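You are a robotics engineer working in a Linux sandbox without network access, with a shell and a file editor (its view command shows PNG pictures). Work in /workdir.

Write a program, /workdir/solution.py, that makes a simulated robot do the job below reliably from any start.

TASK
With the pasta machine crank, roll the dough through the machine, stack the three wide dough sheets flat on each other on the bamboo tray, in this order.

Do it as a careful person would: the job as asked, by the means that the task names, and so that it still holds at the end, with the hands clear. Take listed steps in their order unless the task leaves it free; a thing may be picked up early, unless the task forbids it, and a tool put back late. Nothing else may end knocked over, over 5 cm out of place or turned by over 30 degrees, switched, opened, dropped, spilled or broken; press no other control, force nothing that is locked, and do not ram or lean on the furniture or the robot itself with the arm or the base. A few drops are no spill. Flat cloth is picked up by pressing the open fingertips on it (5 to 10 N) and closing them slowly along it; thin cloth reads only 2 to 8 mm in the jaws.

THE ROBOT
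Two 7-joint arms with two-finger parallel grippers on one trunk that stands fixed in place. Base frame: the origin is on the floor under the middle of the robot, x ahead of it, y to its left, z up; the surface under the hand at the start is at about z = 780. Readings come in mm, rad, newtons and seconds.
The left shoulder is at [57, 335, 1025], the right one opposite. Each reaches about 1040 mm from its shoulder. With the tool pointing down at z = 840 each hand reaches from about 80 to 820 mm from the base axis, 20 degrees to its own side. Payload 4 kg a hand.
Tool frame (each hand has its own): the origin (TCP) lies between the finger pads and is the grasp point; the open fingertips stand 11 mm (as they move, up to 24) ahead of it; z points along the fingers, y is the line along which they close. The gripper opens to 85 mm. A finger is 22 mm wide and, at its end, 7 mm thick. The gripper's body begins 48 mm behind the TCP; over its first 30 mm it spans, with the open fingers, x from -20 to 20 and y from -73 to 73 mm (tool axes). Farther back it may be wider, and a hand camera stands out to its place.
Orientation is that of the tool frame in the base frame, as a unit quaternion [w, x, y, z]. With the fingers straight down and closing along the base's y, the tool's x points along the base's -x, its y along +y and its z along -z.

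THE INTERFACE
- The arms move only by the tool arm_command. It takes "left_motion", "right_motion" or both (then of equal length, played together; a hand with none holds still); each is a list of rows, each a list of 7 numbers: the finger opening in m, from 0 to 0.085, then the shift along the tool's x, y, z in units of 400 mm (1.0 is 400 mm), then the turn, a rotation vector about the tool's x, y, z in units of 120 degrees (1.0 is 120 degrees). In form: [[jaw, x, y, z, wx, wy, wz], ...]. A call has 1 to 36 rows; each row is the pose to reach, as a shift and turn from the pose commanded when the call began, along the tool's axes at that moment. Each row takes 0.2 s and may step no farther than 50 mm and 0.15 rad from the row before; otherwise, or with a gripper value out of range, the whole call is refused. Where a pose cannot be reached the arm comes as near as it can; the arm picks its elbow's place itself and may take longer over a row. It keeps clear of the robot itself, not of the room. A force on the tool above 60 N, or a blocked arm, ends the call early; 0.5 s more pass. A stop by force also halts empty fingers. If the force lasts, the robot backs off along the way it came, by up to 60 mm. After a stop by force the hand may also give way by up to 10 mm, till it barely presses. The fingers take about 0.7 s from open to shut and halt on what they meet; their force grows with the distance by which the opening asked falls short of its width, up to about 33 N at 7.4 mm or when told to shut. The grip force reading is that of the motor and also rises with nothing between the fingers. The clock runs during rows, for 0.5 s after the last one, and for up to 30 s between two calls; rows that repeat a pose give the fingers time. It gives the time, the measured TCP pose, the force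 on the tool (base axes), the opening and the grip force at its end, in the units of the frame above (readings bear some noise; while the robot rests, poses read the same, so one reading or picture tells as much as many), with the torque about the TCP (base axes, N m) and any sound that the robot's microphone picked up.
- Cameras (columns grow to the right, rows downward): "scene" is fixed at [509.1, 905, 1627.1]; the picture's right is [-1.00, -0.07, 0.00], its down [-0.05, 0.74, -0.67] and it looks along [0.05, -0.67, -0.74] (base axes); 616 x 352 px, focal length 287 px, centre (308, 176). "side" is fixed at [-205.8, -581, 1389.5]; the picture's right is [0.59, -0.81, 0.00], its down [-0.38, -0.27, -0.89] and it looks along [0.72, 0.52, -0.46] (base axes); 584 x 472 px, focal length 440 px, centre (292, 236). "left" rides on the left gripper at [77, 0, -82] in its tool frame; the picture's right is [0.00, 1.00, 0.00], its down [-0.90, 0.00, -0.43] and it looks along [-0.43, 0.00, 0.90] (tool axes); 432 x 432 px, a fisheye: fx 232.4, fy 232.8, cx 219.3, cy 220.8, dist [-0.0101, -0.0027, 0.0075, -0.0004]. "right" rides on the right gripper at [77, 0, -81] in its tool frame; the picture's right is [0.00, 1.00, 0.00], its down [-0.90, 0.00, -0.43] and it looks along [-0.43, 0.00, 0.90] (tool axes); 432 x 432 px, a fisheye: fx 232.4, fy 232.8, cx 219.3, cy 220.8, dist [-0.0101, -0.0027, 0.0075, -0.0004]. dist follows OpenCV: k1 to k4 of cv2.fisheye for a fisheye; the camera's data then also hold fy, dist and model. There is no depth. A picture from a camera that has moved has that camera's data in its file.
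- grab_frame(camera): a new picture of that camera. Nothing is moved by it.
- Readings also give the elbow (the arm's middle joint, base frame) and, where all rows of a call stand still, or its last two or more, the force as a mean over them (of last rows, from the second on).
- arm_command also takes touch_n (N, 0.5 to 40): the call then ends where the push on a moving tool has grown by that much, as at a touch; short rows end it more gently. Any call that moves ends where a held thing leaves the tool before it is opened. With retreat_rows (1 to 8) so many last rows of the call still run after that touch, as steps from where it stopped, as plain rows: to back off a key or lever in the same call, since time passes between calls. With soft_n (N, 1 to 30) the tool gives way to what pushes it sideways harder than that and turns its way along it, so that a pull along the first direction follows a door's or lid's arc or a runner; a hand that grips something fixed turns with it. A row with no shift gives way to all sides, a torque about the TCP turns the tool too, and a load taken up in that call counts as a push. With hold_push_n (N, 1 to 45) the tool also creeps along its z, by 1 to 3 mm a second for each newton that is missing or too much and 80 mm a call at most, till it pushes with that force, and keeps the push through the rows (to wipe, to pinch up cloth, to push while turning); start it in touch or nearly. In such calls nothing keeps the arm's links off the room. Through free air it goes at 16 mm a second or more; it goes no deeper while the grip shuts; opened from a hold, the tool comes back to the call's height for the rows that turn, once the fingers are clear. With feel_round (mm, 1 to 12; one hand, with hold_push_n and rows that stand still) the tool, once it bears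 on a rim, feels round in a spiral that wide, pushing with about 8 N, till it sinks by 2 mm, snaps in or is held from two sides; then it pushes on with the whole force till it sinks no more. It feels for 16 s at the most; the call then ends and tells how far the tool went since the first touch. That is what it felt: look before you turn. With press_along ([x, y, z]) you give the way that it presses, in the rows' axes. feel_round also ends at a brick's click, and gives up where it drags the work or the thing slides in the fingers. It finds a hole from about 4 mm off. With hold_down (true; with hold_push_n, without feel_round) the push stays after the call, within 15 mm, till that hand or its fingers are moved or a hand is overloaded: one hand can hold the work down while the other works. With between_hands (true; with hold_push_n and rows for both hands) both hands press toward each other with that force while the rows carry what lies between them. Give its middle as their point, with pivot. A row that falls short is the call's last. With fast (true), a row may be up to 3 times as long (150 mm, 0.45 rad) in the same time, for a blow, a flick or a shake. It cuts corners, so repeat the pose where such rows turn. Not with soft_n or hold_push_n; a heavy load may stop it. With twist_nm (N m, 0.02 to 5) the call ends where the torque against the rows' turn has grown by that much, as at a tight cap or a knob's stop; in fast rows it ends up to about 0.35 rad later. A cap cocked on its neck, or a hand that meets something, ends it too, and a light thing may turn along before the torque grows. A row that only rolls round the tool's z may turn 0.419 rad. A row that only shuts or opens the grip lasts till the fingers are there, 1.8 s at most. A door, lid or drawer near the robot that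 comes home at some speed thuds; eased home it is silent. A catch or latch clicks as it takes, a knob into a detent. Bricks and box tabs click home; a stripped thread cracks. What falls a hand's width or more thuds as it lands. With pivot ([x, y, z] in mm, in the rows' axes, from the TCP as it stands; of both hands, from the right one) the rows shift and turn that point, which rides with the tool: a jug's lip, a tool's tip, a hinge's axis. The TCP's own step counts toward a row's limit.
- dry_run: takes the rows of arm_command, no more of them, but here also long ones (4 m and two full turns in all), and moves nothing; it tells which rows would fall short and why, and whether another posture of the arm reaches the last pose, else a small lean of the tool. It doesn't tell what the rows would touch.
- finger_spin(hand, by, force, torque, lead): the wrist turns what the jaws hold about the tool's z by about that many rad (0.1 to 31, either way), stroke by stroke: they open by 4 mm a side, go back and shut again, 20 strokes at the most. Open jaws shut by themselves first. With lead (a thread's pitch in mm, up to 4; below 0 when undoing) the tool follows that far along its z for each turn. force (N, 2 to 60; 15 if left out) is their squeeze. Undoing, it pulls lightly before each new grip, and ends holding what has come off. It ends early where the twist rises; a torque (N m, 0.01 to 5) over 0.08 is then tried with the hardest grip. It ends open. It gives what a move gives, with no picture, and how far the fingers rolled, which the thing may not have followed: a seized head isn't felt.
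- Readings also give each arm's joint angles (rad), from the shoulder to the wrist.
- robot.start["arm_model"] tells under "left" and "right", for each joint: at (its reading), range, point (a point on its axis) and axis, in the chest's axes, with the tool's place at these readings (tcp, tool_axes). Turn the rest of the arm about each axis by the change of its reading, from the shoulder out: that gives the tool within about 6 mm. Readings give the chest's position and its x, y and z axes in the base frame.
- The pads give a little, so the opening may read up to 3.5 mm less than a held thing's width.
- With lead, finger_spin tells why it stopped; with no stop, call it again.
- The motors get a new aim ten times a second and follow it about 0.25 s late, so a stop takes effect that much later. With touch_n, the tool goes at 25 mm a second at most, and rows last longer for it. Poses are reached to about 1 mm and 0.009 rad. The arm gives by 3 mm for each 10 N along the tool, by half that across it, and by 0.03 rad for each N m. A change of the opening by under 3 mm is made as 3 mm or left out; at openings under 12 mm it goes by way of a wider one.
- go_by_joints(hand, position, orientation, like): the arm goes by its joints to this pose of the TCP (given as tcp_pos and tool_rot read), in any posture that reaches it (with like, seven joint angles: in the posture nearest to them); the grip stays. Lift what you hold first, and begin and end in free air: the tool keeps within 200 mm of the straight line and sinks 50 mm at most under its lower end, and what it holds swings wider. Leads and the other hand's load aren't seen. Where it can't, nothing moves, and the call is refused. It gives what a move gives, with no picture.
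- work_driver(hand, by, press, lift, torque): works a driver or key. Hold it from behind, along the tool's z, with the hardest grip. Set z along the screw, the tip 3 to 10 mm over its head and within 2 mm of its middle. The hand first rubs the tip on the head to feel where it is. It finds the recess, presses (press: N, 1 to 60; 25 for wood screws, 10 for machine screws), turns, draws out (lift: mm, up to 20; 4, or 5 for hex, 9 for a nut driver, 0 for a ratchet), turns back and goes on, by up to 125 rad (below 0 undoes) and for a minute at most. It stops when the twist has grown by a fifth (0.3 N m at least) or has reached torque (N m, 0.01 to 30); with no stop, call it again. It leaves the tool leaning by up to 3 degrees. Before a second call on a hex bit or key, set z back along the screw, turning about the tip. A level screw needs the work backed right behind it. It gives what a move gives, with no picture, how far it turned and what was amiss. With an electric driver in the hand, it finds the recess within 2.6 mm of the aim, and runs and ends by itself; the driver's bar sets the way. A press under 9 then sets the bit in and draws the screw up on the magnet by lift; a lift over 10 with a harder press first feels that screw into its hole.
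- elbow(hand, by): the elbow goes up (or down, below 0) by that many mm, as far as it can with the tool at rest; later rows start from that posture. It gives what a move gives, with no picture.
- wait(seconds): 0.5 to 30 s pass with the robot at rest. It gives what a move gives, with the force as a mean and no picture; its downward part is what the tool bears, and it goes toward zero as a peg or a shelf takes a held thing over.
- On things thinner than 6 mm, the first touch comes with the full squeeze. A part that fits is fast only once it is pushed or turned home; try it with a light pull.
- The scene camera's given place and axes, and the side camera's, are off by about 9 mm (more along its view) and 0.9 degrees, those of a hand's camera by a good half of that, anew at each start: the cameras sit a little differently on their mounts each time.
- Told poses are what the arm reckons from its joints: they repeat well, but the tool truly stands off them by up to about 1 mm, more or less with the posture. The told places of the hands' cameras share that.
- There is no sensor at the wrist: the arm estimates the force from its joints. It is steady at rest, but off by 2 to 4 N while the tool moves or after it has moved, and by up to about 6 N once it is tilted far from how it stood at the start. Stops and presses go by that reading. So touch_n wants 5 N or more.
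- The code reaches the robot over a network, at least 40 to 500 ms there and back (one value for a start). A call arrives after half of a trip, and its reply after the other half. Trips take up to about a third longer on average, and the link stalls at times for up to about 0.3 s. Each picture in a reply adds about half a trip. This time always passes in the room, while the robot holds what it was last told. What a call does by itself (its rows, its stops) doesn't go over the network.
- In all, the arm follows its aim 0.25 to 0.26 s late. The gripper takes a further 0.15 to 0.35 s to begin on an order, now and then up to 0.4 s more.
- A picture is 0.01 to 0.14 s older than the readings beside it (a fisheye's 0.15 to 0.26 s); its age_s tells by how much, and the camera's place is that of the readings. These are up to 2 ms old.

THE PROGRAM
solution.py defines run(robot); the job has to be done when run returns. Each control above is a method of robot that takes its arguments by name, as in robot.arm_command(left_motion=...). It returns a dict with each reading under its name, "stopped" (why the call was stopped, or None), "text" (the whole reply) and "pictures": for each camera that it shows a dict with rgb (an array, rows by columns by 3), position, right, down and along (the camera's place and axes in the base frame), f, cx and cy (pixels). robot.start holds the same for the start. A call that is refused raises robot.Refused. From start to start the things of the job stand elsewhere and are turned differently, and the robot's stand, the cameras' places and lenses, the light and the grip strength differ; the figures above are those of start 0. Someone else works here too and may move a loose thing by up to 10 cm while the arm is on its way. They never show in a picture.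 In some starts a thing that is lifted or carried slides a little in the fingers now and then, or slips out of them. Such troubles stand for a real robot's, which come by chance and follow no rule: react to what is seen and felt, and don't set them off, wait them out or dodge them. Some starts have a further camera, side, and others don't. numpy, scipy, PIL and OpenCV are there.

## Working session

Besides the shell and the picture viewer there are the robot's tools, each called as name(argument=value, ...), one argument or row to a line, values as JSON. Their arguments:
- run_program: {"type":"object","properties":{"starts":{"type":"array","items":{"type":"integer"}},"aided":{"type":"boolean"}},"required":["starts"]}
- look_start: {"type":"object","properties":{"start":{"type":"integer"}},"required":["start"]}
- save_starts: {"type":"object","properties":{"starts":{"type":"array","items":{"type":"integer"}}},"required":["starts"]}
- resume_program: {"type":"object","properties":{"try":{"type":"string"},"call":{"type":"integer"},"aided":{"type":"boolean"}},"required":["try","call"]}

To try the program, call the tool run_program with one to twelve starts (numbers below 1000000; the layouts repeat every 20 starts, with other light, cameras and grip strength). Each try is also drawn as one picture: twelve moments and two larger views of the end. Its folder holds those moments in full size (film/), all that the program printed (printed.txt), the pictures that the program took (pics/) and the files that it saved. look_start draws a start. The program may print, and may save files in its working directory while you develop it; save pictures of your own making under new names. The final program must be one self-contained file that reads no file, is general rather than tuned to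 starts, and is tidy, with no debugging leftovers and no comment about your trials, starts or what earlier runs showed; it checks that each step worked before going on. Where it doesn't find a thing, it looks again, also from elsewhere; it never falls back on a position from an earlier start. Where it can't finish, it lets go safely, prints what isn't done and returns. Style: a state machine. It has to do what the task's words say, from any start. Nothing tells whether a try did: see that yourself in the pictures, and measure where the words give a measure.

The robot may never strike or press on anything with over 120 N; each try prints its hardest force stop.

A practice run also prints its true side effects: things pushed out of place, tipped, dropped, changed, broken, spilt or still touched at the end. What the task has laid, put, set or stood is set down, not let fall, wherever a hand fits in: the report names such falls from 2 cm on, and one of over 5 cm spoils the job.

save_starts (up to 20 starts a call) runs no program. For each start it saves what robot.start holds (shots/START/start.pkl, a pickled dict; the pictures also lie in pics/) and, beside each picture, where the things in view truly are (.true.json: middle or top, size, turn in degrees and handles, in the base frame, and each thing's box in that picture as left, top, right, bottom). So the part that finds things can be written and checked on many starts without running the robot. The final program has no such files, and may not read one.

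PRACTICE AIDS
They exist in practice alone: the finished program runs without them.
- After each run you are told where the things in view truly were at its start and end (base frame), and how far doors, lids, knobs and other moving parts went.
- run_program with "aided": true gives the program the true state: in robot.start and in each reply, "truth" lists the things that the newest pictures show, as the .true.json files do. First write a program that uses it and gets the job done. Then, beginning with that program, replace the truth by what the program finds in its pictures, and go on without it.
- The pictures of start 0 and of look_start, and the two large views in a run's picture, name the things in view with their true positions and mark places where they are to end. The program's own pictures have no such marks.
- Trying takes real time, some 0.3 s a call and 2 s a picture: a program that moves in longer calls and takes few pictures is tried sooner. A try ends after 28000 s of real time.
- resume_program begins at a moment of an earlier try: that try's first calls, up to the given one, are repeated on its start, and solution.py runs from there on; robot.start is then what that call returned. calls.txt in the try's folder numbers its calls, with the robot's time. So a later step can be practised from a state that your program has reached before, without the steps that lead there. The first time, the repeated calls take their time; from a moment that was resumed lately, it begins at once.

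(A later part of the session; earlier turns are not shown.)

View /workdir/runs/065_start223/film.png

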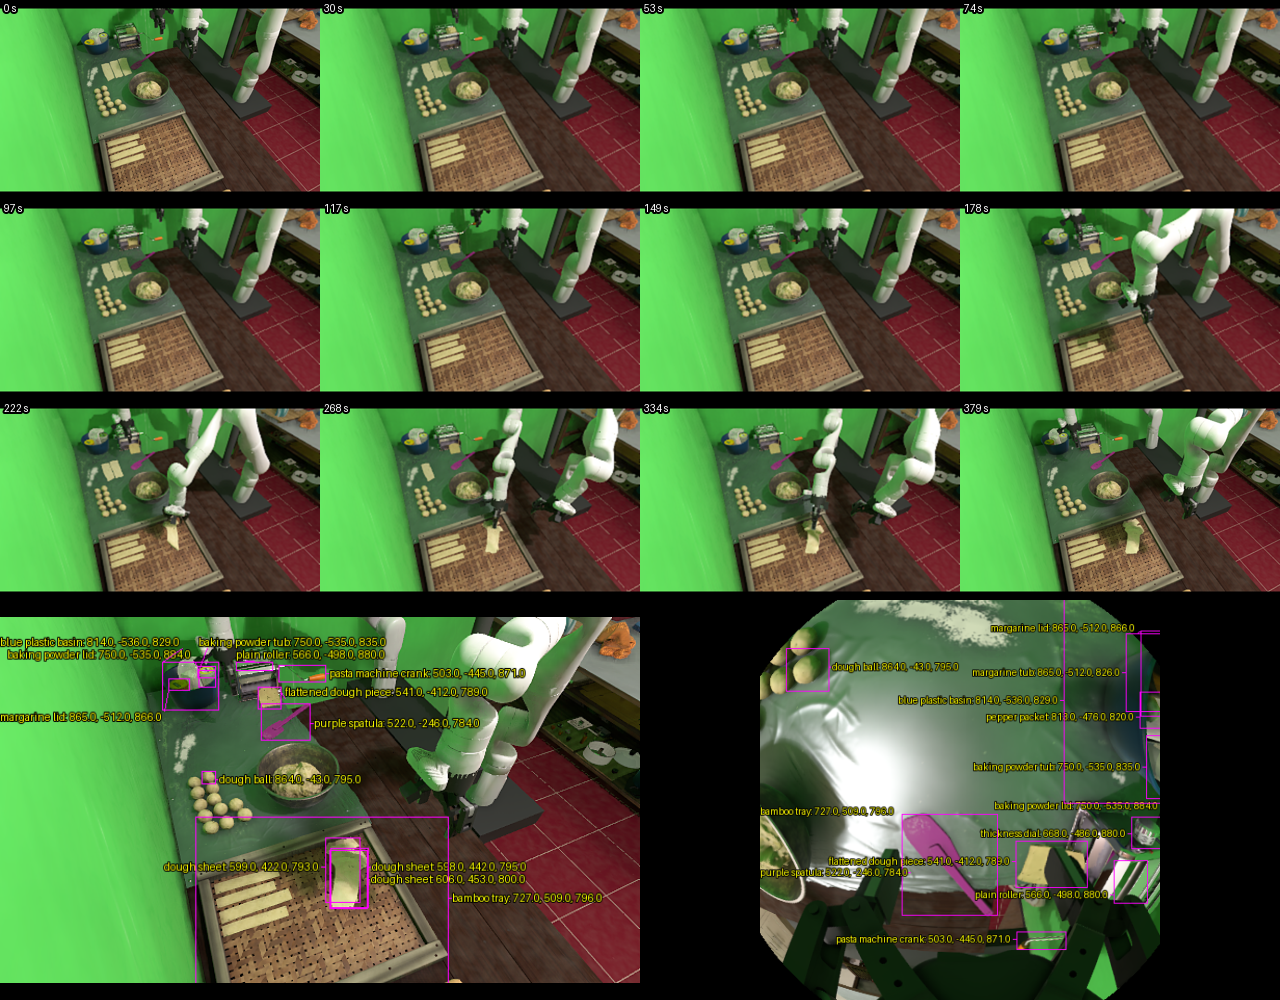

